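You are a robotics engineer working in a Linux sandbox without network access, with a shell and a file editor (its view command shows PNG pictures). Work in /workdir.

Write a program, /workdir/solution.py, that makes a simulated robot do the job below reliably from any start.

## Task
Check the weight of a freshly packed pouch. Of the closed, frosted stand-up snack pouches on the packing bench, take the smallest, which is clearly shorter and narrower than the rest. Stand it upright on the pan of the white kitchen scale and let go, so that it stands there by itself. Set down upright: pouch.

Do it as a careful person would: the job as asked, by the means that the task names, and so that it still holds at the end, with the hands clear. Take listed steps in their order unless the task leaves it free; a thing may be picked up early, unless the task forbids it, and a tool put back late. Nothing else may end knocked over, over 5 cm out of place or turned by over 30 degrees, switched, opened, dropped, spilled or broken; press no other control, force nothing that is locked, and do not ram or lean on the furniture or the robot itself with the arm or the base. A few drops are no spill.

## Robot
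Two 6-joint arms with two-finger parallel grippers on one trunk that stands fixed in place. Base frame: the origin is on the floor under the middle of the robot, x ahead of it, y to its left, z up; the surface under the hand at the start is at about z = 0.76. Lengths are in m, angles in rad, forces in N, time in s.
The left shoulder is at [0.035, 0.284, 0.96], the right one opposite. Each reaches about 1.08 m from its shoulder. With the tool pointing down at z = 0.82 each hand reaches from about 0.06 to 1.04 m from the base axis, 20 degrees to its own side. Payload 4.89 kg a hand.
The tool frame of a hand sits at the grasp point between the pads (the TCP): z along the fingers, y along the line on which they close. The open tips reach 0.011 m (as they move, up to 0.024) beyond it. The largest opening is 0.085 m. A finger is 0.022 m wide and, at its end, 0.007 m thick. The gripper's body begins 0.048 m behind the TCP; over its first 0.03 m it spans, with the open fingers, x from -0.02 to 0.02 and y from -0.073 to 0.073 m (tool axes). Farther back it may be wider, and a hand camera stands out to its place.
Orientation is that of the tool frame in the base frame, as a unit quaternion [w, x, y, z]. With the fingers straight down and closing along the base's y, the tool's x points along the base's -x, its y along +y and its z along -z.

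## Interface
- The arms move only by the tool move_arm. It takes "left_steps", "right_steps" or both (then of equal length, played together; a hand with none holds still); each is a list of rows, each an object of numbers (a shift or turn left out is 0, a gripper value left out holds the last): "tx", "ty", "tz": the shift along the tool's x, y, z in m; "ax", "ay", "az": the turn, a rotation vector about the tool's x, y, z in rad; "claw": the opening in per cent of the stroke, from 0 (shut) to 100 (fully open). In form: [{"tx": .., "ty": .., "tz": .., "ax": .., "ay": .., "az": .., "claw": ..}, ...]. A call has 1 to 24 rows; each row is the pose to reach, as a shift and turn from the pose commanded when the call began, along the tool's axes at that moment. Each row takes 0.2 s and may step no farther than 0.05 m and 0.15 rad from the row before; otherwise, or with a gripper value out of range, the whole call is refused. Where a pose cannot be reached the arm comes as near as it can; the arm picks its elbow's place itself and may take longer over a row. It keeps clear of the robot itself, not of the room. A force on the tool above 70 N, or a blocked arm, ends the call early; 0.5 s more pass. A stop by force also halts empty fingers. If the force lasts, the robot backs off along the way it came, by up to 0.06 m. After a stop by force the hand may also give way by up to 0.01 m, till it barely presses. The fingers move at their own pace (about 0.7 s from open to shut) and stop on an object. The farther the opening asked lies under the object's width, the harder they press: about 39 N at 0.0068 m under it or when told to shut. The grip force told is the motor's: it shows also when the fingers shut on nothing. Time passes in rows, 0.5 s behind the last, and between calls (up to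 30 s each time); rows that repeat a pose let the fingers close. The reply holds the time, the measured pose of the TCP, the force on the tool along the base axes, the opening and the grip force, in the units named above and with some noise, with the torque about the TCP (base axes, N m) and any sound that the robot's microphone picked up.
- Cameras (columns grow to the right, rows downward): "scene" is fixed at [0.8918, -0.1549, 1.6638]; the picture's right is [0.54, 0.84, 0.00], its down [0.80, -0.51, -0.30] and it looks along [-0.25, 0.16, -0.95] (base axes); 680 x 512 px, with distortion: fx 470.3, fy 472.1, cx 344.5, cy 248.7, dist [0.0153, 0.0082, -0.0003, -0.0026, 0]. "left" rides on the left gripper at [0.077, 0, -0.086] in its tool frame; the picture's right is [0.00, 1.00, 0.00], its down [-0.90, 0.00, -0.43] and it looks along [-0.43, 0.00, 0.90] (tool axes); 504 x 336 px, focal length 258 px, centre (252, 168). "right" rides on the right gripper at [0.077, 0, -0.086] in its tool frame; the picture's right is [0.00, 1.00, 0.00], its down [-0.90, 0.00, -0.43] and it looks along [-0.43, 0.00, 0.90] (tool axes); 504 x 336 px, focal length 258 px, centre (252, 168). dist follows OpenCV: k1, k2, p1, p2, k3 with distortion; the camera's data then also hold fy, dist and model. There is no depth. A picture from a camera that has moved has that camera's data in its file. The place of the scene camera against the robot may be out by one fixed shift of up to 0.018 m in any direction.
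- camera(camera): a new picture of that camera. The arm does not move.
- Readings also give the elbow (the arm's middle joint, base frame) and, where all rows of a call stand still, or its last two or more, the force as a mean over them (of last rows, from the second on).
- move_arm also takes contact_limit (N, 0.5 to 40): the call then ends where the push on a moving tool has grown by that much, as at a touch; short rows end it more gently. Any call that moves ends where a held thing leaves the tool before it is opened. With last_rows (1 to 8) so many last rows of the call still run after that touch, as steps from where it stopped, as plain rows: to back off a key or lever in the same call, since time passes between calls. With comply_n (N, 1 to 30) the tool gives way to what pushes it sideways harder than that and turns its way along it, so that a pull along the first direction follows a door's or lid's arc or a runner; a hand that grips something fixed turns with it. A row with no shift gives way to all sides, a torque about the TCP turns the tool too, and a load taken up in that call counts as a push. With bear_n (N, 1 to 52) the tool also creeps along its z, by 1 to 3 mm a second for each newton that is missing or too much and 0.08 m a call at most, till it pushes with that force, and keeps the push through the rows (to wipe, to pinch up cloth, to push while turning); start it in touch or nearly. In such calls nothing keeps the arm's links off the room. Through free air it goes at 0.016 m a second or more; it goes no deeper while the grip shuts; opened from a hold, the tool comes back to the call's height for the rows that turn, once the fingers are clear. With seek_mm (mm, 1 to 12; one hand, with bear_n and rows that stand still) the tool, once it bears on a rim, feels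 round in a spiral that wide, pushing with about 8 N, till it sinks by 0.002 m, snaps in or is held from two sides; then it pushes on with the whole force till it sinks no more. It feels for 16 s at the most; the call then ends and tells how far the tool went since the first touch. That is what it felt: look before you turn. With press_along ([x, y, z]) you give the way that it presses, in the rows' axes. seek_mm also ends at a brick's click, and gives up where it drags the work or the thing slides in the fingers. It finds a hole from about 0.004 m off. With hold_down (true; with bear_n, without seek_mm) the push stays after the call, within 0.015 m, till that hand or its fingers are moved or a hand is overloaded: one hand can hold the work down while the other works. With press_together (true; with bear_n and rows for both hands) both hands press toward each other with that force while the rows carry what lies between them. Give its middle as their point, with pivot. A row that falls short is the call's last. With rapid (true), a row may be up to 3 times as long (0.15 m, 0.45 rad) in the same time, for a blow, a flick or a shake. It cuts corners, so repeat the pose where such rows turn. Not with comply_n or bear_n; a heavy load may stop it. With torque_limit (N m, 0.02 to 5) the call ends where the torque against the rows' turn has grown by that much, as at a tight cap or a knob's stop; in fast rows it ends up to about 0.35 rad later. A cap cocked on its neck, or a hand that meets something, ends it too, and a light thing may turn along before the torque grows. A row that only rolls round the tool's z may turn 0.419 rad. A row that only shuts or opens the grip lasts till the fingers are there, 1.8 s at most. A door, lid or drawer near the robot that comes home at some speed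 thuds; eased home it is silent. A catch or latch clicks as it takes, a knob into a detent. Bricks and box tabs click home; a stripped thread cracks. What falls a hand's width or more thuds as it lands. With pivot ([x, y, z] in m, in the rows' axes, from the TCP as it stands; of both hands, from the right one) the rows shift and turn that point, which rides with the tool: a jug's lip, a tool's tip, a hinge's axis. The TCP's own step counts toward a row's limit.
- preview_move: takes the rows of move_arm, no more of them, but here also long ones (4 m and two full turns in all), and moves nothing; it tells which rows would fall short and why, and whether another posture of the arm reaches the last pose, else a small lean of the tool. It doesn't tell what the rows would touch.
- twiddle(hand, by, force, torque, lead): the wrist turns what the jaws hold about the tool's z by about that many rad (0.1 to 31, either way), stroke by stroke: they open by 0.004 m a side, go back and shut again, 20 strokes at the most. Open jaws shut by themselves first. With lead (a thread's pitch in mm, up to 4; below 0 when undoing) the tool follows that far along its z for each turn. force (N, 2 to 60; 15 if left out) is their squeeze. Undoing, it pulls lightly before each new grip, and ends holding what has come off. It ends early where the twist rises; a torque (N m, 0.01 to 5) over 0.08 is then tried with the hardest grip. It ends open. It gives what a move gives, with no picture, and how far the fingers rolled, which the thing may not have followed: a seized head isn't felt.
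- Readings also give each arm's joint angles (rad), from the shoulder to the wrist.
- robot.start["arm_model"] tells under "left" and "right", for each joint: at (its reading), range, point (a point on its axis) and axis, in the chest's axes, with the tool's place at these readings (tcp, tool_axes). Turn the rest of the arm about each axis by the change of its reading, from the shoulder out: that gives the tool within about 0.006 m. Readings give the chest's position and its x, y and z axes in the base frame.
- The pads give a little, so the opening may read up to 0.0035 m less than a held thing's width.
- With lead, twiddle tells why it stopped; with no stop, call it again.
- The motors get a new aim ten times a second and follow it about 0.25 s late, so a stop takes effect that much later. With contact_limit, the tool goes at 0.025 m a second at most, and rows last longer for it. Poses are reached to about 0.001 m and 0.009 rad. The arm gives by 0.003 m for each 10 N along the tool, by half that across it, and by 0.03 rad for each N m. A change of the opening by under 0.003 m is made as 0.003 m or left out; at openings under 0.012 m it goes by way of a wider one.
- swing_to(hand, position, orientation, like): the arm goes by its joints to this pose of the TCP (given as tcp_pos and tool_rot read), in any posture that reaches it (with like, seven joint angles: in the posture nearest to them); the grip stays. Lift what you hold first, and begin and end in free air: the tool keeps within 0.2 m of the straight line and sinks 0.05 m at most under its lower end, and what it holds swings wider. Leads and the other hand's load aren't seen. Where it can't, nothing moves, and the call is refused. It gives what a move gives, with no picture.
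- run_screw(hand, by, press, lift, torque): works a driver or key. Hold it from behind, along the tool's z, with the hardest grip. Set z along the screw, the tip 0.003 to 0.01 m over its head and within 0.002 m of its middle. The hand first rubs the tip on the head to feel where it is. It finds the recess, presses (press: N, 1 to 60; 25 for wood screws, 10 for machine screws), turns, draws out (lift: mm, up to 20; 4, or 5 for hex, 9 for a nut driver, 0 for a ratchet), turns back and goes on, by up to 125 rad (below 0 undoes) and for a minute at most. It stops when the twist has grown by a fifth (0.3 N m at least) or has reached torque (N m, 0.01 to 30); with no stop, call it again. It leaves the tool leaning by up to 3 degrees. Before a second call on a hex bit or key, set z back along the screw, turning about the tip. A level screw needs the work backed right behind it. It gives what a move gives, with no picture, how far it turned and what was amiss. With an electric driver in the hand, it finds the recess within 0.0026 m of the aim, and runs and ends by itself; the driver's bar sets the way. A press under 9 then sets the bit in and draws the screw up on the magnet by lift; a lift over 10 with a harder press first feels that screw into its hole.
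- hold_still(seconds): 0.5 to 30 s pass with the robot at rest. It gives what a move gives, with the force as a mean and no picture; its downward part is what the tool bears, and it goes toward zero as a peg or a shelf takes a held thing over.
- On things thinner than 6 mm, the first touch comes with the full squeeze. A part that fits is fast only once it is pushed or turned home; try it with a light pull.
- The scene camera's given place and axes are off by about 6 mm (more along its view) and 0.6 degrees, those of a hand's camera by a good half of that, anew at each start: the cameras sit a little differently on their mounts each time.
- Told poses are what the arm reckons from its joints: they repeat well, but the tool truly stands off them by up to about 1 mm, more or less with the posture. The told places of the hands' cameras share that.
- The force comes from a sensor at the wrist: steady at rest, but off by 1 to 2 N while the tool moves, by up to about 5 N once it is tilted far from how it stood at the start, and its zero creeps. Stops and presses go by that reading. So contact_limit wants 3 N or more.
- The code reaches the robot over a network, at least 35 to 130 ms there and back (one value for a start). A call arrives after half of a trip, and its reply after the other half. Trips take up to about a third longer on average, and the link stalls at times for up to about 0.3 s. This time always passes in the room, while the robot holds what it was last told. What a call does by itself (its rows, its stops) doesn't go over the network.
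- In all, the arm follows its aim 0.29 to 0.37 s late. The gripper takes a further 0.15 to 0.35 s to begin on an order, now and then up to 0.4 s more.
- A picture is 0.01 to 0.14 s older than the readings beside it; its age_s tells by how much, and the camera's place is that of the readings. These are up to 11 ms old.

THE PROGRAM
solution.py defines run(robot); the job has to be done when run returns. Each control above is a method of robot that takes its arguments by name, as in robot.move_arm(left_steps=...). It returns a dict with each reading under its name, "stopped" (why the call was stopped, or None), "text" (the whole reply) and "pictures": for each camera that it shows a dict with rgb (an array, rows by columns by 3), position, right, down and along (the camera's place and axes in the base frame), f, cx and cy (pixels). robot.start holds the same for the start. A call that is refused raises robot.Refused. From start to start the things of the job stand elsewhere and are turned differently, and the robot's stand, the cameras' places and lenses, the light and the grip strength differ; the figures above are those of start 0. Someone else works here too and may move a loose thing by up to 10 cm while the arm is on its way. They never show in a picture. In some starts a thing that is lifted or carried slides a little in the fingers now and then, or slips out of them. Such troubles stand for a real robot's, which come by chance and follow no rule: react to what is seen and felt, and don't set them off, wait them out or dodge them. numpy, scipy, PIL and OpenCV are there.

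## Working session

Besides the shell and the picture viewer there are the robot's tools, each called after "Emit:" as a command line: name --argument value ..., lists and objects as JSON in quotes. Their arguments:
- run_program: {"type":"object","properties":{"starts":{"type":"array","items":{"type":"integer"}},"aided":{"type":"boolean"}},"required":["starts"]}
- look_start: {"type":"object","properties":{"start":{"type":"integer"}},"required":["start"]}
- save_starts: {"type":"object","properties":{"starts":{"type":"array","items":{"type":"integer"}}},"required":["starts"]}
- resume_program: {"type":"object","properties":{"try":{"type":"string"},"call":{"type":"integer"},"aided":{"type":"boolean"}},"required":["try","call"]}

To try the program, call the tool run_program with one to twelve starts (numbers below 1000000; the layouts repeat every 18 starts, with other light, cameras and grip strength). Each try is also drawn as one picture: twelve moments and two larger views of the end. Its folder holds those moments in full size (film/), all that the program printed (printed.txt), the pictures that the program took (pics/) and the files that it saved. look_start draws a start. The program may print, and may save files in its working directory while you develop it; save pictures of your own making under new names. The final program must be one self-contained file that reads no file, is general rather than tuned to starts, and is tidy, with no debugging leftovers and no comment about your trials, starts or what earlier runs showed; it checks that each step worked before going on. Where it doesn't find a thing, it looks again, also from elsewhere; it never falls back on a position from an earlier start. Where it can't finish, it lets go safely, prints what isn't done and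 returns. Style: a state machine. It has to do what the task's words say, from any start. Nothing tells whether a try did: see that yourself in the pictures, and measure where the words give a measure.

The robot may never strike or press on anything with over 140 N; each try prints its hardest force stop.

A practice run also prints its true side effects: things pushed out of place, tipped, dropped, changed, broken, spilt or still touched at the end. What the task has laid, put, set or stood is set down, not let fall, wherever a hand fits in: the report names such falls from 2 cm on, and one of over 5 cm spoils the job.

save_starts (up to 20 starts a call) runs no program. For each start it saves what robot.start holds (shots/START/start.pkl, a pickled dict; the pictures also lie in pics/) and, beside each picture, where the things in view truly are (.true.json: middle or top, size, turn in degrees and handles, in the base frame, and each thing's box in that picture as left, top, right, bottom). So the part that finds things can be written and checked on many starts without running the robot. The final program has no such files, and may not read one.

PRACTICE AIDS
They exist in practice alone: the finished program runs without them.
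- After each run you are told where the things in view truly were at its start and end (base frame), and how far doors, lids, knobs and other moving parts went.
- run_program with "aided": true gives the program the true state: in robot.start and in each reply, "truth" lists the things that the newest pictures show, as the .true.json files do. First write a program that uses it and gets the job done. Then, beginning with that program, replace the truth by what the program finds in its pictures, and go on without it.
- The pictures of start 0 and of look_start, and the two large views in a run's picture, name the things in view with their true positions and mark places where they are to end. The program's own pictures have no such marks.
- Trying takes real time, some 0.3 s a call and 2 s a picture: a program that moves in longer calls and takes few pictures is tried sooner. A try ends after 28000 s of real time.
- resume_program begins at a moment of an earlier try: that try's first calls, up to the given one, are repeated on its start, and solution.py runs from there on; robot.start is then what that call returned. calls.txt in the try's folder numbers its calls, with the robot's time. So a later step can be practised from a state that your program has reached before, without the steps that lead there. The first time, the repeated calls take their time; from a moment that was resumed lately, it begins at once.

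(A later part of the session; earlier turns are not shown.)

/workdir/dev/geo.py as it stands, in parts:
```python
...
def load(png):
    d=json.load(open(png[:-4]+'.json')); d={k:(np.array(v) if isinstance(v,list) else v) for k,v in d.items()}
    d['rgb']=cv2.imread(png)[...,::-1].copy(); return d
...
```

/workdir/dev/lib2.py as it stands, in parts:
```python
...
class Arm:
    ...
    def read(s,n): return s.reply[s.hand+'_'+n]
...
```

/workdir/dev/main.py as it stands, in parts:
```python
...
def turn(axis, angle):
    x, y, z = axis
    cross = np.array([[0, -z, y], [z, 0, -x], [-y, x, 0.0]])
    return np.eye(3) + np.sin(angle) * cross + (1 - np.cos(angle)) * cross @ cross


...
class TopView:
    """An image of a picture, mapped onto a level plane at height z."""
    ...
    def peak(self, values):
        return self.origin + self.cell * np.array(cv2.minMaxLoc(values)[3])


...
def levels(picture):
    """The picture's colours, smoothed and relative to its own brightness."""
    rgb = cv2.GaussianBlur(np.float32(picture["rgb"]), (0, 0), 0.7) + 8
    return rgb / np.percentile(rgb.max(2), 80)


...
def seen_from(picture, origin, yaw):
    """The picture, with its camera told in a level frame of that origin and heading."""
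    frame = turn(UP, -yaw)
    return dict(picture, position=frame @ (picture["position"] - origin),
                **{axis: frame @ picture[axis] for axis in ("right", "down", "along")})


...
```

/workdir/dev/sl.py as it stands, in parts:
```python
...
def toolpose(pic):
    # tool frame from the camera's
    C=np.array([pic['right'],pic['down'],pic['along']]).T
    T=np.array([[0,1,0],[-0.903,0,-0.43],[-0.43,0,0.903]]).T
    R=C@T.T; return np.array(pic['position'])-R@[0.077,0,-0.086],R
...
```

```bash
cd /workdir; for f in sl2 sl4 x1 x3 data evp evf show offline pv; do echo "---- $f"; cat dev/$f.py; done; ls runs | tr '\n' ' '
```

```text
---- sl2
import sys; sys.path.insert(0,'dev')
from sl import *
def feat(pic,mode):
    r,g,b=np.moveaxis(M.levels(pic),2,0)
    if mode==0: return np.clip(r-g,0,None)*M.ramp(b/g,0.6,0.8)
    if mode==1: return M.pinkness(pic)*r
    if mode==2:
        f=np.clip(r-g,0,None); return f-cv2.GaussianBlur(f,(0,0),6)
    if mode==3:
        f=r*M.ramp(np.log(r/g),0.05,0.3); return f-cv2.GaussianBlur(f,(0,0),5)
def slide(a,b,mode):
    fa,fb=np.float32(feat(a,mode)),np.float32(feat(b,mode))
    patch=fa[125:200,222:283]; area=fb[50:235,200:305]; best=(-1,)
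    for d in range(-6,36,2):
        s=138/(138+d); t=cv2.resize(patch,None,fx=s,fy=s)
        m=cv2.matchTemplate(area,t,cv2.TM_CCOEFF_NORMED); _,v,_,loc=cv2.minMaxLoc(m)
        best=max(best,(v,d,loc))
    return best
P=pairs()
for mode in range(4):
    R=np.array([(p[3][2],)+slide(p[1],p[2],mode)[:2] for p in P]); err=R[:,2]-R[:,0]
    print(mode,'abs err pct',np.percentile(abs(err),[50,90,100]).round(1),'min corr %.2f'%R[:,1].min(),'big:',[(int(a),int(c),round(float(b),2)) for a,b,c in R if a>9],'false',[(int(a),int(c),round(float(b),2)) for a,b,c in R if a<6 and c>8])
---- sl4
import sys; sys.path.insert(0,'dev')
from sl3 import *
H=held(); tiles=[]
for h in H[3::14][:12]:
    n,pic,pose,T=h; local=M.seen_from(pic,pose[:3],pose[3]); c=T[:2]/1e3
    a=np.array([[-0.055,-0.025],[0.01,0.025]])+c
    im=np.dstack([M.TopView(local,pic['rgb'][...,k],-(T[2]-14)/1e3,a,0.00025).map for k in (2,1,0)]).astype(np.uint8).copy()
    for k in range(-4,1): cv2.circle(im,(int((0.055+k*PITCH/2)*4000),int((0.025+(-1)**k*0.43*PITCH)*4000)),3,(0,255,255),-1)
    cv2.putText(im,n,(2,12),0,0.4,(0,0,0),1); tiles.append(im[:200,:250])
cv2.imwrite('/tmp/m.png',np.vstack([np.hstack(tiles[:6]),np.hstack(tiles[6:12])]))
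---- x1

# ---- experiment: repeated lifts at several depths
def _rel(job):
    t=_SPY.K['small unlabelled']; a=job.arm; p=np.array(a.reading('tcp_pos'))
    r=axes(a.pose[3])@(np.array(t['centre'])-p)[:2]*1e3
    return '%.0f,%.0f,%.0f'%(r[0],r[1],(p[2]-t['centre'][2])*1e3)
def _run(robot):
    global PINCH_BELOW_TOP
    job=Job(robot); st=job.search()
    for depth in DEPTHS:
        PINCH_BELOW_TOP=0.014+depth/1000; job.picks=job.searches=0
        st=State.APPROACH
        while st not in (State.LIFT,State.GIVE_UP):
            try: st=getattr(job,st.name.lower())()
            except Stopped: st=State.RECOVER
        del _TRACE[:]
        if st is State.GIVE_UP: _OUT.append('gave up: %s'%job.trouble); break
        a=job.arm; base=a.pose.copy(); line=['d%d g%.0f'%(depth,a.reading('gripper_force')),_rel(job)]
        try:
            job.picture(a.hand)
            for up in (0.016,0.033): a.move(moved(base,up=up),0.04); line.append(_rel(job))
            job.picture(a.hand)
            for dx in (-0.04,-0.08,-0.04,0):
                a.move(moved(base,up=0.033)+np.r_[dx,0,0,0,0,0],0.07); line.append(_rel(job))
            job.picture(a.hand)
            a.move(moved(base,up=0.000),0.03,rest=2); line.append(_rel(job))
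            job.picture(a.hand)
            a.grip(AJAR); line.append('rel '+_rel(job))
        except Stopped as e:
            line.append('SLIP '+_rel(job)); a.grip(OPEN)
        a.rise(); a.move(view_pose(base),claw=OPEN); job.look_at_pouch()
        _OUT.append(' '.join(line))
    del _TRACE[:]; _TRACE.append('\n'+'\n'.join(_OUT))
_OUT=[]
DEPTHS=[0,0,5,0,5,0,5,0,5,0]
---- x3

def _run(robot):
    job=Job(robot); job.search(); job.approach(); job.pinch(); a=job.arm; z0=a.pose[2]; job.lift(); out=[]
    for rep in range(2):
        A,B,C,Z=[],[],[],[]
        for k in range(13):
            a.move(moved(a.pose,up=-0.003),0.02,rest=3); A.append(a.upward_force())
            r=robot.hold_still(seconds=1.0); B.append(r[a.hand+'_mean force'][2])
            r=robot.hold_still(seconds=3.0); C.append(r[a.hand+'_mean force'][2]); Z.append(_SPY.K['small unlabelled']['centre'][2])
        for v in (A,B,C): out.append(' '.join('%5.2f'%x for x in v))
        out.append(' '.join('%5d'%(x*1e3) for x in Z))
        a.move(moved(a.pose,up=0.039),0.04)
    a.move(moved(a.pose,up=-0.033),0.04); a.grip(AJAR); a.rise()
    del _TRACE[:]; _TRACE.append('\n'+'\n'.join(out))
---- data
import sys; sys.path.insert(0,'dev')
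from geo import *
import os
def dataset(runs=True,shots=True):
    out=[]
    if shots:
      for d in sorted(glob.glob('shots/*'),key=lambda s:int(s.split('/')[1])):
        st=pickle.load(open(d+'/start.pkl','rb')); D={}
        for c in ['scene','left','right']:
            for t in json.load(open(f'{d}/pics/000_{c}.true.json'))['things']: D.setdefault(t['name'],t)
        for c in ['scene','left','right']:
            out.append(dict(name=f'{d[6:]}{c[0]}',tag='start',cam=c,pic=st['pictures'][c],pouch=D['small unlabelled pink wafer roll pouch'],pan=D['kitchen scale pan'],rd=st))
    if runs:
      for f in sorted(glob.glob('runs/*/log.pkl')):
        for i,e in enumerate(pickle.load(open(f,'rb'))):
            e['name']=f.split('/')[1].replace('start','')+':%d%s'%(i,e['tag']); out.append(e)
    return out
---- evp
import sys; sys.path.insert(0,'dev')
from data import dataset
import main as M, numpy as np, cv2
from multiprocessing import Pool
D=dataset()
def kind(e):
    t=e['pouch']
    if not t or not e['pan']: return None
    z=t['centre'][2]; on=np.linalg.norm(np.subtract(t['centre'][:2],e['pan']['top'][:2]))<0.07
    if e['cam']!='scene' and e['tag'] in('carry',): return None
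    if abs(z-(0.845 if on else 0.828))<0.004: return 'S'
    if z<0.80: return 'L'
def one(i):
    e=D[i]; k=kind(e)
    if not k: return None
    t=np.array(e['pouch']['centre']); u,v=M.project(e['pic'],t[None]); h,w=e['pic']['rgb'].shape[:2]
    vis=20<u[0]<w-20 and 20<v[0]<h-20
    dist=np.linalg.norm(t-e['pic']['position'])
    pan=np.array(e['pan']['top'][:2]); sc=M.Scale(pan-(0.018,0),0.0)
    close=e['cam']!='scene' and dist<0.32 and vis
    p=M.find_pouch(e['pic'],sc,M.around(t[:2],0.2) if close else M.BENCH_AREA)
    return dict(name=e['name']+':%s'%e.get('n',''),k=k,cam='scene' if e['cam']=='scene' else 'close' if close else 'far',vis=vis,p=p,err=None if p is None else np.linalg.norm(p.xy-t[:2])*1e3)
if __name__=='__main__':
    with Pool(8) as P: R=[r for r in P.map(one,range(len(D))) if r]
    for cam in('scene','close','far'):
      for k in 'SL':
        rs=[r for r in R if r['cam']==cam and r['k']==k]
        lim=(45 if cam=='scene' else 15 if cam=='close' else 35)+(35 if k=='L' else 0)
        good=[r for r in rs if r['p'] and r['err']<lim and r['p'].standing==(k=='S')]
        bad=[r for r in rs if r['p'] and not any(r is g for g in good)]
        miss=[r for r in rs if not r['p'] and r['vis']]
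        print(cam,k,len(rs),'good',len(good),'score pct',np.percentile([r['p'].score for r in good],[0,5,25,50]).round(2) if good else '','err',np.percentile([r['err'] for r in good],[50,95,100]).round() if good else '','miss',len(miss),'bad',len(bad))
        if '-v' in sys.argv:
            print('   miss',[r['name'] for r in miss][:12])
            print('   bad',[(r['name'],round(r['err']),'SL'[not r['p'].standing],round(float(r['p'].score),2)) for r in bad][:14])
---- evf
import sys; sys.path.insert(0,'dev')
from evp import *
def fp(i):
    e=D[i]; k=kind(e)
    if k!='S' or e['cam']!='scene' or e['name'].startswith('011_5') and e['n']>30: return None
    t=np.array(e['pouch']['centre']); fits=[]; f0=M.fit_rolls
    def spy(*a): r=f0(*a); fits.append(r); return r
    M.fit_rolls=spy; M.find_pouch(e['pic'],M.Scale(np.array(e['pan']['top'][:2])-(0.018,0),0.0)); M.fit_rolls=f0
    b=lambda near,st:max([(round(float(f.score),2),f.xy.round(2).tolist()) for f in fits if (np.linalg.norm(f.xy-t[:2])<0.06)==near and f.standing==st],default=(-1,))
    return e['name'],b(True,True)[0],b(True,False)[0],b(False,True),b(False,False)
with Pool(2) as P: R=[r for r in P.map(fp,range(len(D))) if r]
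print('lowest true',[r[:3] for r in sorted(R,key=lambda r:r[1])[:10]])
print('closest lying',[r[:3] for r in sorted(R,key=lambda r:r[1]-r[2])[:6]])
print('false S',[(r[0],r[3]) for r in sorted(R,key=lambda r:-r[3][0])[:8]])
print('false L',[(r[0],r[4]) for r in sorted(R,key=lambda r:-r[4][0])[:5]])
---- show
import pickle,cv2,numpy as np,sys
# show.py run:n,n,n run:n ...  (n = call number)
ims=[]
for a in sys.argv[1:]:
    r,ns=a.split(':'); L={e['n']:e for e in pickle.load(open(f'runs/{r}/log.pkl','rb'))}
    if ns=='?': print([(n,e['tag'],e['cam']) for n,e in L.items()]); continue
    for n in ns.split(','):
        im=cv2.resize(L[int(n)]['pic']['rgb'][...,::-1],(504,336)); cv2.putText(im,f'{r}:{n}',(4,14),0,0.5,(0,0,255),1); ims.append(im)
if ims:
    while len(ims)%3: ims.append(ims[0]*0)
    cv2.imwrite('/tmp/m.png',np.vstack([np.hstack(ims[i:i+3]) for i in range(0,len(ims),3)]))
---- offline
import sys; sys.path.insert(0,'dev')
from data import dataset
import main as M, numpy as np, time, pickle
class Rb: pass
for e in dataset(runs=False):
    if e['cam']!='scene': continue
    t0=time.time(); sc=M.find_scale(e['pic']); p=M.find_pouch(e['pic'],sc); t1=time.time()
    r=Rb(); r.start=e['rd']; arms=[M.Arm(r,h) for h in('right','left')]
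    if not(sc and p): print(e['name'],sc,p); continue
    pl=M.make_plan(arms,p,sc); t2=time.time()
    pp=M.placing_pose(pl.arm,sc,pl.yaw,pl.tilt,0.25)
    print(e['name'],'pouch',((p.xy-e['pouch']['centre'][:2])*1e3).round(),p.standing,'%.2f'%p.score,'scale',((sc.pan-e['pan']['top'][:2])*1e3).round(),round(np.degrees(sc.yaw)),pl.arm.hand,np.degrees([pl.yaw,pl.lean,pl.tilt,pp[3]]).round(),'%.1f %.1f'%(t1-t0,t2-t1))
---- pv
import sys; sys.path.insert(0,'dev')
from data import dataset
import main as M, numpy as np, cv2
D={e['name']+':%s'%e.get('n',''):e for e in dataset()}
tiles=[]
for n in sys.argv[1:]:
    e=D[n]; t=np.array(e['pouch']['centre']); pic=e['pic']; z=t[2]+0.015
    a=M.around(t[:2],0.08)
    rgb=np.dstack([M.TopView(pic,pic['rgb'][...,c],z,a,0.001).map for c in (2,1,0)])
    pk=M.TopView(pic,M.pinkness(pic),z,a,0.001).map
    tiles.append(cv2.resize(np.vstack([rgb,np.dstack([pk*255]*3)]).astype(np.uint8),None,fx=1.5,fy=1.5))
cv2.imwrite('/tmp/m.png',np.hstack(tiles))
002_start7 003_start1 005_start0 005_start4 005_start7 005_start9 006_start2 007_start15 007_start2 007_start3 007_start8 008_start2 009_start0 009_start1 009_start9 010_start10 010_start11 010_start12 010_start13 010_start14 010_start16 010_start2 010_start3 010_start4 010_start5 010_start6 010_start7 011_start11 011_start2 011_start5 012_start11 012_start2 012_start3 012_start5 013_start3 014_start3 015_start12 016_start12 016_start16 016_start4 017_start10 017_start6 
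```

View /workdir/start0/pics/000_scene.png

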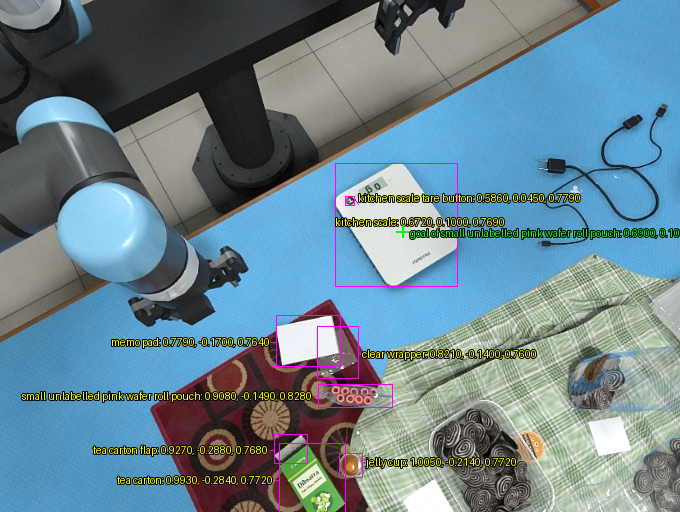

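```bash
cd /workdir; for r in 014_start3 015_start12 016_start12 016_start16 016_start4; do echo "== $r"; cat runs/$r/printed.txt | cut -c1-330; done; ls runs/016_start4; cat dev/sl.py
```

```text
== 014_start3
TRACE <stopped in row 4 (left h z0.795> touch 0.0008 
down c[0.718, 0.078, 0.775] top 0.796 corners z [0.767, 0.77, 0.777, 0.78] op 0.0400 F [1.2, -1.0, -0.4] 
in5 c[0.718, 0.073, 0.775] top 0.796 corners z [0.766, 0.77, 0.777, 0.779] op 0.0400 F [0.6, -1.0, -0.1] 
in22 c[0.717, 0.072, 0.775] top 0.796 corners z [0.77, 0.772, 0.777, 0.78] op 0.0400 F [-0.1, -1.3, -0.4] 
shut c[0.716, 0.06, 0.777] top 0.796 corners z [0.781, 0.771, 0.777, 0.78] op 0.0015 F [0.0, -0.9, -0.2] <stopped in row 6 (left h z0.846> Traceback (most recent call last):
  File "solution.py", line 703, in run
    try: _run(_SPY)
         ~~~~^^^^^^
  File "solution.py", line 739, in _run
    a.follow(path[:10]); rep('half'); a.follow(path[10:]); rep('up')
    ~~~~~~~~^^^^^^^^^^^
  File "solution.py", line 356, in follow
    raise Stopped(self.reply["stopped"] or "the pose is out of reach")
<run_path>.Stopped: stopped in row 6 (left hand): the held thing left the tool; the commanded pose is now the measured one
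 END [151.  12.  -3.]
== 015_start12
TRACE 
th55 w40 in35 head -79 true -94 c[834 -89 776] h2 c[834 -87 778] c[834 -84 781] op1.5 hang [-5.  4. 49.] c[821 -43 779] lying
th40 w40 in35 head -72 true -83 c[821 -43 778] h2 c[820 -43 779] c[818 -42 782] op2.7 hang [-12.   7.  31.] c[821 -38 780] lying
th30 w40 in35 head -72 true -85 c[821 -38 780] h2 c[809 -14 779] c[813 -15 781] op1.5 hang [ 4.  3. 61.] c[823 -20 824] lying
th20 w40 in35 head -78 true -93 c[836 -74 779] h3 c[823 -36 777] c[829 -45 779] op1.5 hang [-2.  5. 70.] c[813  13 826] UP
th10 w40 in30 head -83 true -94 c[830 -77 777] h3 c[821 -34 775] c[823 -46 777] op1.1 hang [-7.  3. 77.] c[806   5 826] UP
th0 w50 in0 head -82 true -95 c[826 -86 776] h8 c[827 -75 776] c[829 -82 776] op1.5 stopped in row 9 (right hand): the held thing left the tool; lying
th30 w60 in25 head -78 true -92 c[829 -75 776] h2 c[829 -72 777] c[830 -65 780] op1.9 hang [-7. 10. 38.] c[814 -45 778] lying
th30 w25 in40 head -87 true -101 c[814 -46 777] h8 c[812   3 777] c[812   1 776] op0.0 lying END [232. -96.  -2.]
== 016_start12
TRACE sear appr [r l0 t0] <POUCH [ 22. -89. -51.]> <stopped in row 3 (right  z0.792> <POUCH [-5. 19.  0.]> <POUCH [-8. 63. 53.]> lowe appr [r l0 t0] appr [r l0 t0] <POUCH [ 20. -87. -51.]> <stopped in row 3 (right  z0.793> <POUCH [ 0. 51. 59.]> lowe appr [r l0 t0] <POUCH [ 26. -91. -52.]> <stopped in row 3 (right  z0.788> <POUCH
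  File "solution.py", line 748, in _run
    a.move(np.r_[job.pouch.xy,0.99,b,0,0],claw=OPEN); job.look_at_pouch()
    ~~~~~~^^^^^^^^^^^^^^^^^^^^^^^^^^^^^^^^^^^^^^^^^^
  File "solution.py", line 367, in move
    self.follow([self.pose + change * (i + 1) / count for i in range(count)] + [goal] * rest, claw, **options)
    ~~~~~~~~~~~^^^^^^^^^^^^^^^^^^^^^^^^^^^^^^^^^^^^^^^^^^^^^^^^^^^^^^^^^^^^^^^^^^^^^^^^^^^^^^^^^^^^^^^^^^^^^^^
  File "solution.py", line 382, in follow
    raise Stopped(self.reply["stopped"] or "the pose is out of reach")
<run_path>.Stopped: the pose is out of reach
 END [214.   6.  -1.]
== 016_start16
TRACE sear appr [l l0 t0] <POUCH [ 91.  -1. -51.]> im+np.r_[d*0.06,0,0,0,0],0.08); a.rise()
                                                                                                    ~~~~~~^^^^^^^^^^^^^^^^^^^^^^^^^^^^^^^^
  File "solution.py", line 367, in move
    self.follow([self.pose + change * (i + 1) / count for i in range(count)] + [goal] * rest, claw, **options)
    ~~~~~~~~~~~^^^^^^^^^^^^^^^^^^^^^^^^^^^^^^^^^^^^^^^^^^^^^^^^^^^^^^^^^^^^^^^^^^^^^^^^^^^^^^^^^^^^^^^^^^^^^^^
  File "solution.py", line 382, in follow
    raise Stopped(self.reply["stopped"] or "the pose is out of reach")
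<run_path>.Stopped: the pose is out of reach
 END [274. -81.  -2.]
== 016_start4
TRACE 
th25 w40 in36 head -143 ok c[ 620 -122  775] h0 c[ 638 -108  775] c[ 644 -103  775] op1.3 stopped in row 20 (left hand): the held thing left the tool; lying
th25 w40 in46 head -149 ok c[ 630 -107  776] h0 c[659 -89 776] c[660 -89 776] op1.7 hang [ 4. 10. 76.] down [ 1.  5. 74. 66.] c[701 -54 827] UP
th35 w40 in36 head -151 ok c[ 619 -105  775] h0 c[632 -98 775] c[637 -97 778] op1.3 hang [ 8.  6. 71.] down [ 9.  2. 74. 69.] c[711 -66 827] UP
th15 w40 in46 head -157 ok c[ 623 -108  776] h1 c[648 -98 775] c[652 -95 775] op0.0 lying
th25 w55 in36 head -161 ok c[656 -95 775] h1 c[664 -91 775] c[667 -87 777] op1.7 stopped in row 11 (left hand): the held thing left the tool; lying
th25 w55 in46 head -157 ok c[662 -96 776] h1 c[677 -89 776] c[683 -88 778] op1.7 hang [-2. -6. 82.] stopped in row 3 (left hand): the held thing left the tool;  UP
th35 w40 in30 head -165 ok c[629 -91 776] h0 c[629 -90 776] c[638 -86 778] op1.7 hang [ 2.  6. 73.] down [ 4.  8. 68. 65.] c[715 -57 826] lying
not toppled END [  18. -179.   48.]
calls.txt
film
film.png
log.pkl
pics
printed.txt
solution.py
trace.txt
import sys; sys.path.insert(0,'dev')
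import main as M, numpy as np, cv2, pickle, glob, re
from scipy.spatial.transform import Rotation
def toolpose(pic):
    # tool frame from the camera's
    C=np.array([pic['right'],pic['down'],pic['along']]).T
    T=np.array([[0,1,0],[-0.903,0,-0.43],[-0.43,0,0.903]]).T
    R=C@T.T; return np.array(pic['position'])-R@[0.077,0,-0.086],R
def pairs():
    out=[]
    for f in sorted(glob.glob('runs/012*/log.pkl'))+sorted(glob.glob('runs/01[3-9]*/log.pkl'))*0:
        L={e['n']:e for e in pickle.load(open(f,'rb'))}; ref=None; held=False
        tr=open(f.replace('log.pkl','trace.txt')).read()
        op={int(m[1]):float(m[2]) for m in re.finditer(r'^  (\d+) t=.*? op ([\d.]+)',tr,re.M)}
        for n,e in L.items():
            o=op.get(n-1,1)
            if e['cam']=='scene' or o>0.01 or o==0: ref=None; continue
            p,R=toolpose(e['pic']); rel=R.T@(np.array(e['pouch']['centre'])-p)
            if ref is None: ref=(e,rel); continue
            out.append((f[5:-8]+':%d'%n,ref[0]['pic'],e['pic'],(rel-ref[1])*1e3))
    return out
if __name__=='__main__':
    P=pairs(); print(len(P))
    sel=sorted(P,key=lambda p:-p[3][2])[:7]+P[::17][:5]
    t=[]
    for n,a,b,d in sel:
        im=np.vstack([a['rgb'][50:230,190:315],b['rgb'][50:230,190:315],np.dstack([M.pinkness(a)[50:230,190:315]*255]*3),np.dstack([M.pinkness(b)[50:230,190:315]*255]*3)]).astype(np.uint8)[...,::-1].copy()
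        cv2.putText(im,'%d %d %d'%tuple(d.round()),(2,195),0,0.5,(0,0,255),2); t.append(im)
    cv2.imwrite('/tmp/m.png',np.hstack(t))
```

```bash
cd /workdir; cat > dev/hg.py <<'EOF'
import sys; sys.path.insert(0,'dev')
import main as M, numpy as np, cv2, pickle, glob, re
from scipy.spatial.transform import Rotation
from sl import toolpose
def level(pic):
    p,R=toolpose(pic); yaw,lean,tilt=Rotation.from_matrix(R@M.DOWN).as_euler('ZXY')*(1,1,-1)
    o=p+0.012*R[:,2]
    return M.seen_from(pic,o,yaw),o,yaw,lean,tilt
def pairs(pat='runs/*/log.pkl'):
    out=[]
    for f in sorted(glob.glob(pat)):
        if f[5:8] in('013','014','015','016','017'): continue
        try: tr=open(f.replace('log.pkl','trace.txt')).read()
        except: continue
        L={e['n']:e for e in pickle.load(open(f,'rb'))}; ref=None
        op={int(m[1]):(float(m[3]),m[2]) for m in re.finditer(r'^  (\d+) t=[\d.]+ (.) .*? op ([\d.]+)',tr,re.M)}
        for n,e in L.items():
            if e['cam']=='scene' or not e['pouch']: continue
            k=max([k for k in op if k<n],default=None)
            if k is None or op[k][1]!=e['cam'][0]: continue
            o=op[k][0]; v,org,yaw,lean,tilt=level(e['pic']); rel=M.turn(M.UP,-yaw)@(np.array(e['pouch']['centre'])-org)
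            if o>0.01 or o==0:
                ref=(v,rel,lean,'open') if abs(rel[2]+0.053)<0.004 else None; continue
            if ref is None: continue
            if abs(e['pouch']['centre'][2]-0.828)<0.0015 and ref[3]=='open' and abs(rel[2]+0.053)<0.004: ref=(v,rel,lean,'shut'); continue
            out.append((f[5:-8]+':%d %s l%.0f t%.0f'%(n,ref[3],np.degrees(ref[2]),np.degrees(tilt)),ref[0],v,(rel-ref[1])*1e3))
    return out
def detail(picture,s=6):
    red,green,_=np.moveaxis(M.levels(picture),2,0); tint=np.clip(red-green,0,None)
    return tint-cv2.GaussianBlur(tint,(0,0),s)
def slide(a,b,patch,cell=0.0005,s=6,pen=0):
    z=-0.038; stamp=M.TopView(a,detail(a,s),z,patch,cell).map; im=detail(b,s); best=(-9,); reach=np.array([0.03,0.014])
    for d in np.arange(-0.006,0.035,0.002):
        v=M.TopView(b,im,z-d,patch+[-reach,reach],cell); m=cv2.matchTemplate(v.map,stamp,cv2.TM_CCOEFF_NORMED)
        best=max(best,(m.max()-pen*abs(d),d,tuple(v.peak(m)-patch[0])))
    return best[0],np.r_[best[2],-best[1]]*1e3
if __name__=='__main__':
    P=pairs(); print(len(P))
    for name,patch in dict(a=[[-0.045,-0.016],[-0.005,0.016]],b=[[-0.045,-0.016],[0.005,0.016]],c=[[-0.055,-0.018],[-0.005,0.018]],d=[[-0.05,-0.018],[0.02,0.018]]).items():
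        R=[slide(p[1],p[2],np.array(patch)) for p in P]; E=np.array([r[1]-p[3] for r,p in zip(R,P)])
        print(name,'z',np.percentile(abs(E[:,2]),[50,90,100]).round(1),'mean %.1f'%E[:,2].mean(),'x',np.percentile(abs(E[:,0]),[50,90,100]).round(1),'y',np.percentile(abs(E[:,1]),[50,90,100]).round(1),'min corr %.2f'%min(r[0] for r in R))
        for r,p,e in zip(R,P,E):
            if abs(e[2])>7 or abs(e[0])>9: print('    ',p[0],p[3].round(),r[1].round(),'%.2f'%r[0])
EOF
python3 dev/hg.py
```

```text
94
a z [ 1.6  4.1 22.5] mean -1.4 x [ 1.2  5.2 29.3] y [ 0.7  1.9 11. ] min corr 0.51
     010_start5:13 open l-0 t10 [44. 11. -2.] [ 30.  11. -10.] 0.51
     010_start5:16 open l-0 t10 [40.  7. -2.] [ 30.   8. -14.] 0.57
     010_start5:18 open l-0 t10 [31.  7. -4.] [ 25.   8. -18.] 0.61
     010_start6:12 open l0 t0 [ 1.  3. -4.] [-9. -8. -0.] 0.60
     012_start2:108 shut l0 t0 [ 1. -5. -3.] [ 30. -14. -26.] 0.57
b z [ 1.6  4.1 22.5] mean -1.4 x [ 1.3  5.2 29.3] y [ 0.7  1.8 11. ] min corr 0.44
     010_start5:13 open l-0 t10 [44. 11. -2.] [ 30.  11. -10.] 0.44
     010_start5:16 open l-0 t10 [40.  7. -2.] [ 30.   8. -14.] 0.49
     010_start5:18 open l-0 t10 [31.  7. -4.] [ 26.   8. -18.] 0.56
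     010_start6:12 open l0 t0 [ 1.  3. -4.] [-10.  -8.   4.] 0.58
     012_start2:108 shut l0 t0 [ 1. -5. -3.] [ 30. -14. -26.] 0.55
c z [ 1.3  3.7 13.9] mean -0.9 x [ 1.2  4.7 14.9] y [ 0.6  1.8 11. ] min corr 0.50
     010_start5:13 open l-0 t10 [44. 11. -2.] [ 30.  10. -10.] 0.51
     010_start5:16 open l-0 t10 [40.  7. -2.] [ 30.   8. -14.] 0.57
     010_start5:18 open l-0 t10 [31.  7. -4.] [ 25.   8. -18.] 0.60
     010_start6:12 open l0 t0 [ 1.  3. -4.] [-9. -8. -0.] 0.57
d z [ 1.6  3.8 13.9] mean -1.0 x [ 1.6  5.5 41.4] y [ 0.6  1.7 11.5] min corr 0.41
     010_start5:13 open l-0 t10 [44. 11. -2.] [  3.  10. -14.] 0.42
     010_start5:16 open l-0 t10 [40.  7. -2.] [ 30.   8. -14.] 0.41
     010_start5:18 open l-0 t10 [31.  7. -4.] [ 26.   8. -18.] 0.48
     010_start6:12 open l0 t0 [ 1.  3. -4.] [-9. -9. -0.] 0.49
     012_start11:42 shut l0 t0 [ 3. -4. -4.] [ 2. -6.  4.] 0.59
```

```bash
cd /workdir; cut -c1-200 runs/010_start5/trace.txt | head -60; python3 dev/show.py 010_start5:8,13,16 012_start2:108 010_start6:12 012_start11:42
```

```text
STATE search
  scale: [0.641 0.086] yaw 0 scene err [ 10. -14.]
  pouch: [ 0.929 -0.129] yaw -22 floor 0.760 standing 0.40 err [12. -7.] true [0.921, -0.118, 0.828]
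STATE approach
  plan right [-22.   0.  10.]
  2 t=3.5 l [0.3403 0.56   1.0999] op 0.0851 g 0 F [-1.8, -0.4, 2.2] pouch [0.921, -0.118, 0.828] rel [892.  29.] below 272 
  3 t=7.2 r [ 0.9139 -0.1232  0.9921] op 0.0851 g 0 F [0.4, 0.2, -0.9] pouch [0.921, -0.118, 0.828] rel [5. 7.] below 164 
  scale: none right
  pouch: [ 0.919 -0.116] yaw -22 floor 0.760 standing 0.77 err [-3.  1.] true [0.921, -0.118, 0.828]
STATE pinch
  5 t=9.0 r [ 0.9164 -0.1144  0.9336] op 0.0851 g 0 F [0.8, -0.2, -0.9] pouch [0.921, -0.118, 0.828] rel [ 6. -2.] below 106 
  scale: none right
  pouch: [ 0.919 -0.115] yaw 157 floor 0.760 standing 0.71 err [ 3. -2.] true [0.921, -0.118, 0.828]
  7 t=11.8 r [ 0.9166 -0.1145  0.8932] op 0.0851 g 0 F [0.2, 0.3, -0.8] pouch [0.921, -0.118, 0.828] rel [ 5. -2.] below 65 
  scale: none right
  pouch: [ 0.919 -0.115] yaw -23 floor 0.760 standing 0.67 err [-3.  2.] true [0.921, -0.118, 0.828]
  9 t=15.5 r [ 0.9175 -0.1145  0.8925] op 0.0016 g 16 F [0.32, 0.31, -0.84] pouch [0.92, -0.117, 0.828] rel [ 3. -1.] below 64 
STATE lift
  10 t=17.5 r [ 0.9175 -0.1146  0.9247] op 0.0016 g 15 F [0.6, 0.0, -1.8] pouch [0.923, -0.116, 0.838] rel [6. 1.] below 87 
STATE carry
  11 t=23.0 r [0.6505 0.0788 0.9258] op 0.0016 g 16 F [-0.2, -0.5, -1.3] pouch [0.694, 0.05, 0.859] rel [51.  9.] below 67 
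  12 t=24.0 r [0.6391 0.0874 0.925 ] op 0.0016 g 15 F [0.9, -0.5, -0.9] pouch [0.68, 0.059, 0.858] rel [49.  9.] below 67 
  scale: none right
  scale: [0.62  0.115] yaw 1 left err [-11.  15.]
  15 t=25.7 r [0.6187 0.1167 0.9254] op 0.0016 g 16 F [0.7, -0.5, -0.8] pouch [0.655, 0.089, 0.858] rel [45.  5.] below 67 
  scale: [0.634 0.101] yaw 1 right err [3. 1.]
  17 t=27.0 r [0.6321 0.1023 0.9256] op 0.0016 g 15 F [-1.3, 0.3, -1.0] pouch [0.662, 0.081, 0.856] rel [36.  6.] below 70 
  scale: [0.634 0.103] yaw -0 right err [3. 3.]
STATE lower
  19 t=28.8 r [0.632  0.1022 0.9235] op 0.0016 g 15 F [-0.32, 0.18, -0.57] pouch [0.662, 0.081, 0.854] rel [36.  6.] below 70 
  20 t=30.3 r [0.6323 0.1022 0.9206] op 0.0016 g 15 F [0.03, -0.45, -0.29] pouch [0.661, 0.08, 0.851] rel [36.  4.] below 70 
  21 t=31.9 r [0.6322 0.1022 0.9165] op 0.0016 g 15 F [0.13, -0.09, -0.42] pouch [0.661, 0.08, 0.849] rel [36.  4.] below 68 
  22 t=33.4 r [0.6321 0.1022 0.9136] op 0.0016 g 15 F [-0.36, -0.48, -0.46] pouch [0.66, 0.08, 0.848] rel [35.  4.] below 66 
  23 t=35.0 r [0.6321 0.1023 0.9098] op 0.0016 g 16 F [-0.25, -0.11, 0.38] pouch [0.658, 0.079, 0.846] rel [35.  1.] below 64 
STATE release
  24 t=36.9 r [0.6321 0.1023 0.9098] op 0.0591 g 0 F [-0.24, -0.08, 0.09] pouch [0.644, 0.065, 0.839] rel [ 35. -18.] below 71 
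  25 t=38.3 r [0.6291 0.1058 0.9584] op 0.0591 g 0 F [-0.3, -0.2, -1.3] pouch [0.593, 0.07, 0.794] rel [ -1. -51.] below 164 
  26 t=39.7 r [0.6227 0.112  1.0089] op 0.0851 g 0 F [0.1, 0.0, -0.7] pouch [0.593, 0.07, 0.794] rel [  8. -51.] below 215 
STATE inspect
  scale: [0.632 0.101] yaw 0 right err [1. 1.]
  pouch: [0.619 0.068] yaw -18 floor 0.778 LYING 0.95 err [25.  6.] true [0.593, 0.07, 0.794]
STATE approach
STATE give_up
Not done: the small pouch does not stand on the scale's pan, as the pouch has fallen over.
  28 t=41.3 r [0.6227 0.112  1.009 ] op 0.0851 g 0 F [0.1, 0.02, -0.64] pouch [0.593, 0.07, 0.794] rel [  8. -51.] below 215 
  29 t=45.9 r [ 0.3403 -0.5596  1.1001] op 0.0851 g 0 F [1.5, 1.8, -2.1] pouch [0.593, 0.07, 0.794] rel [651. 192.] below 306 
```

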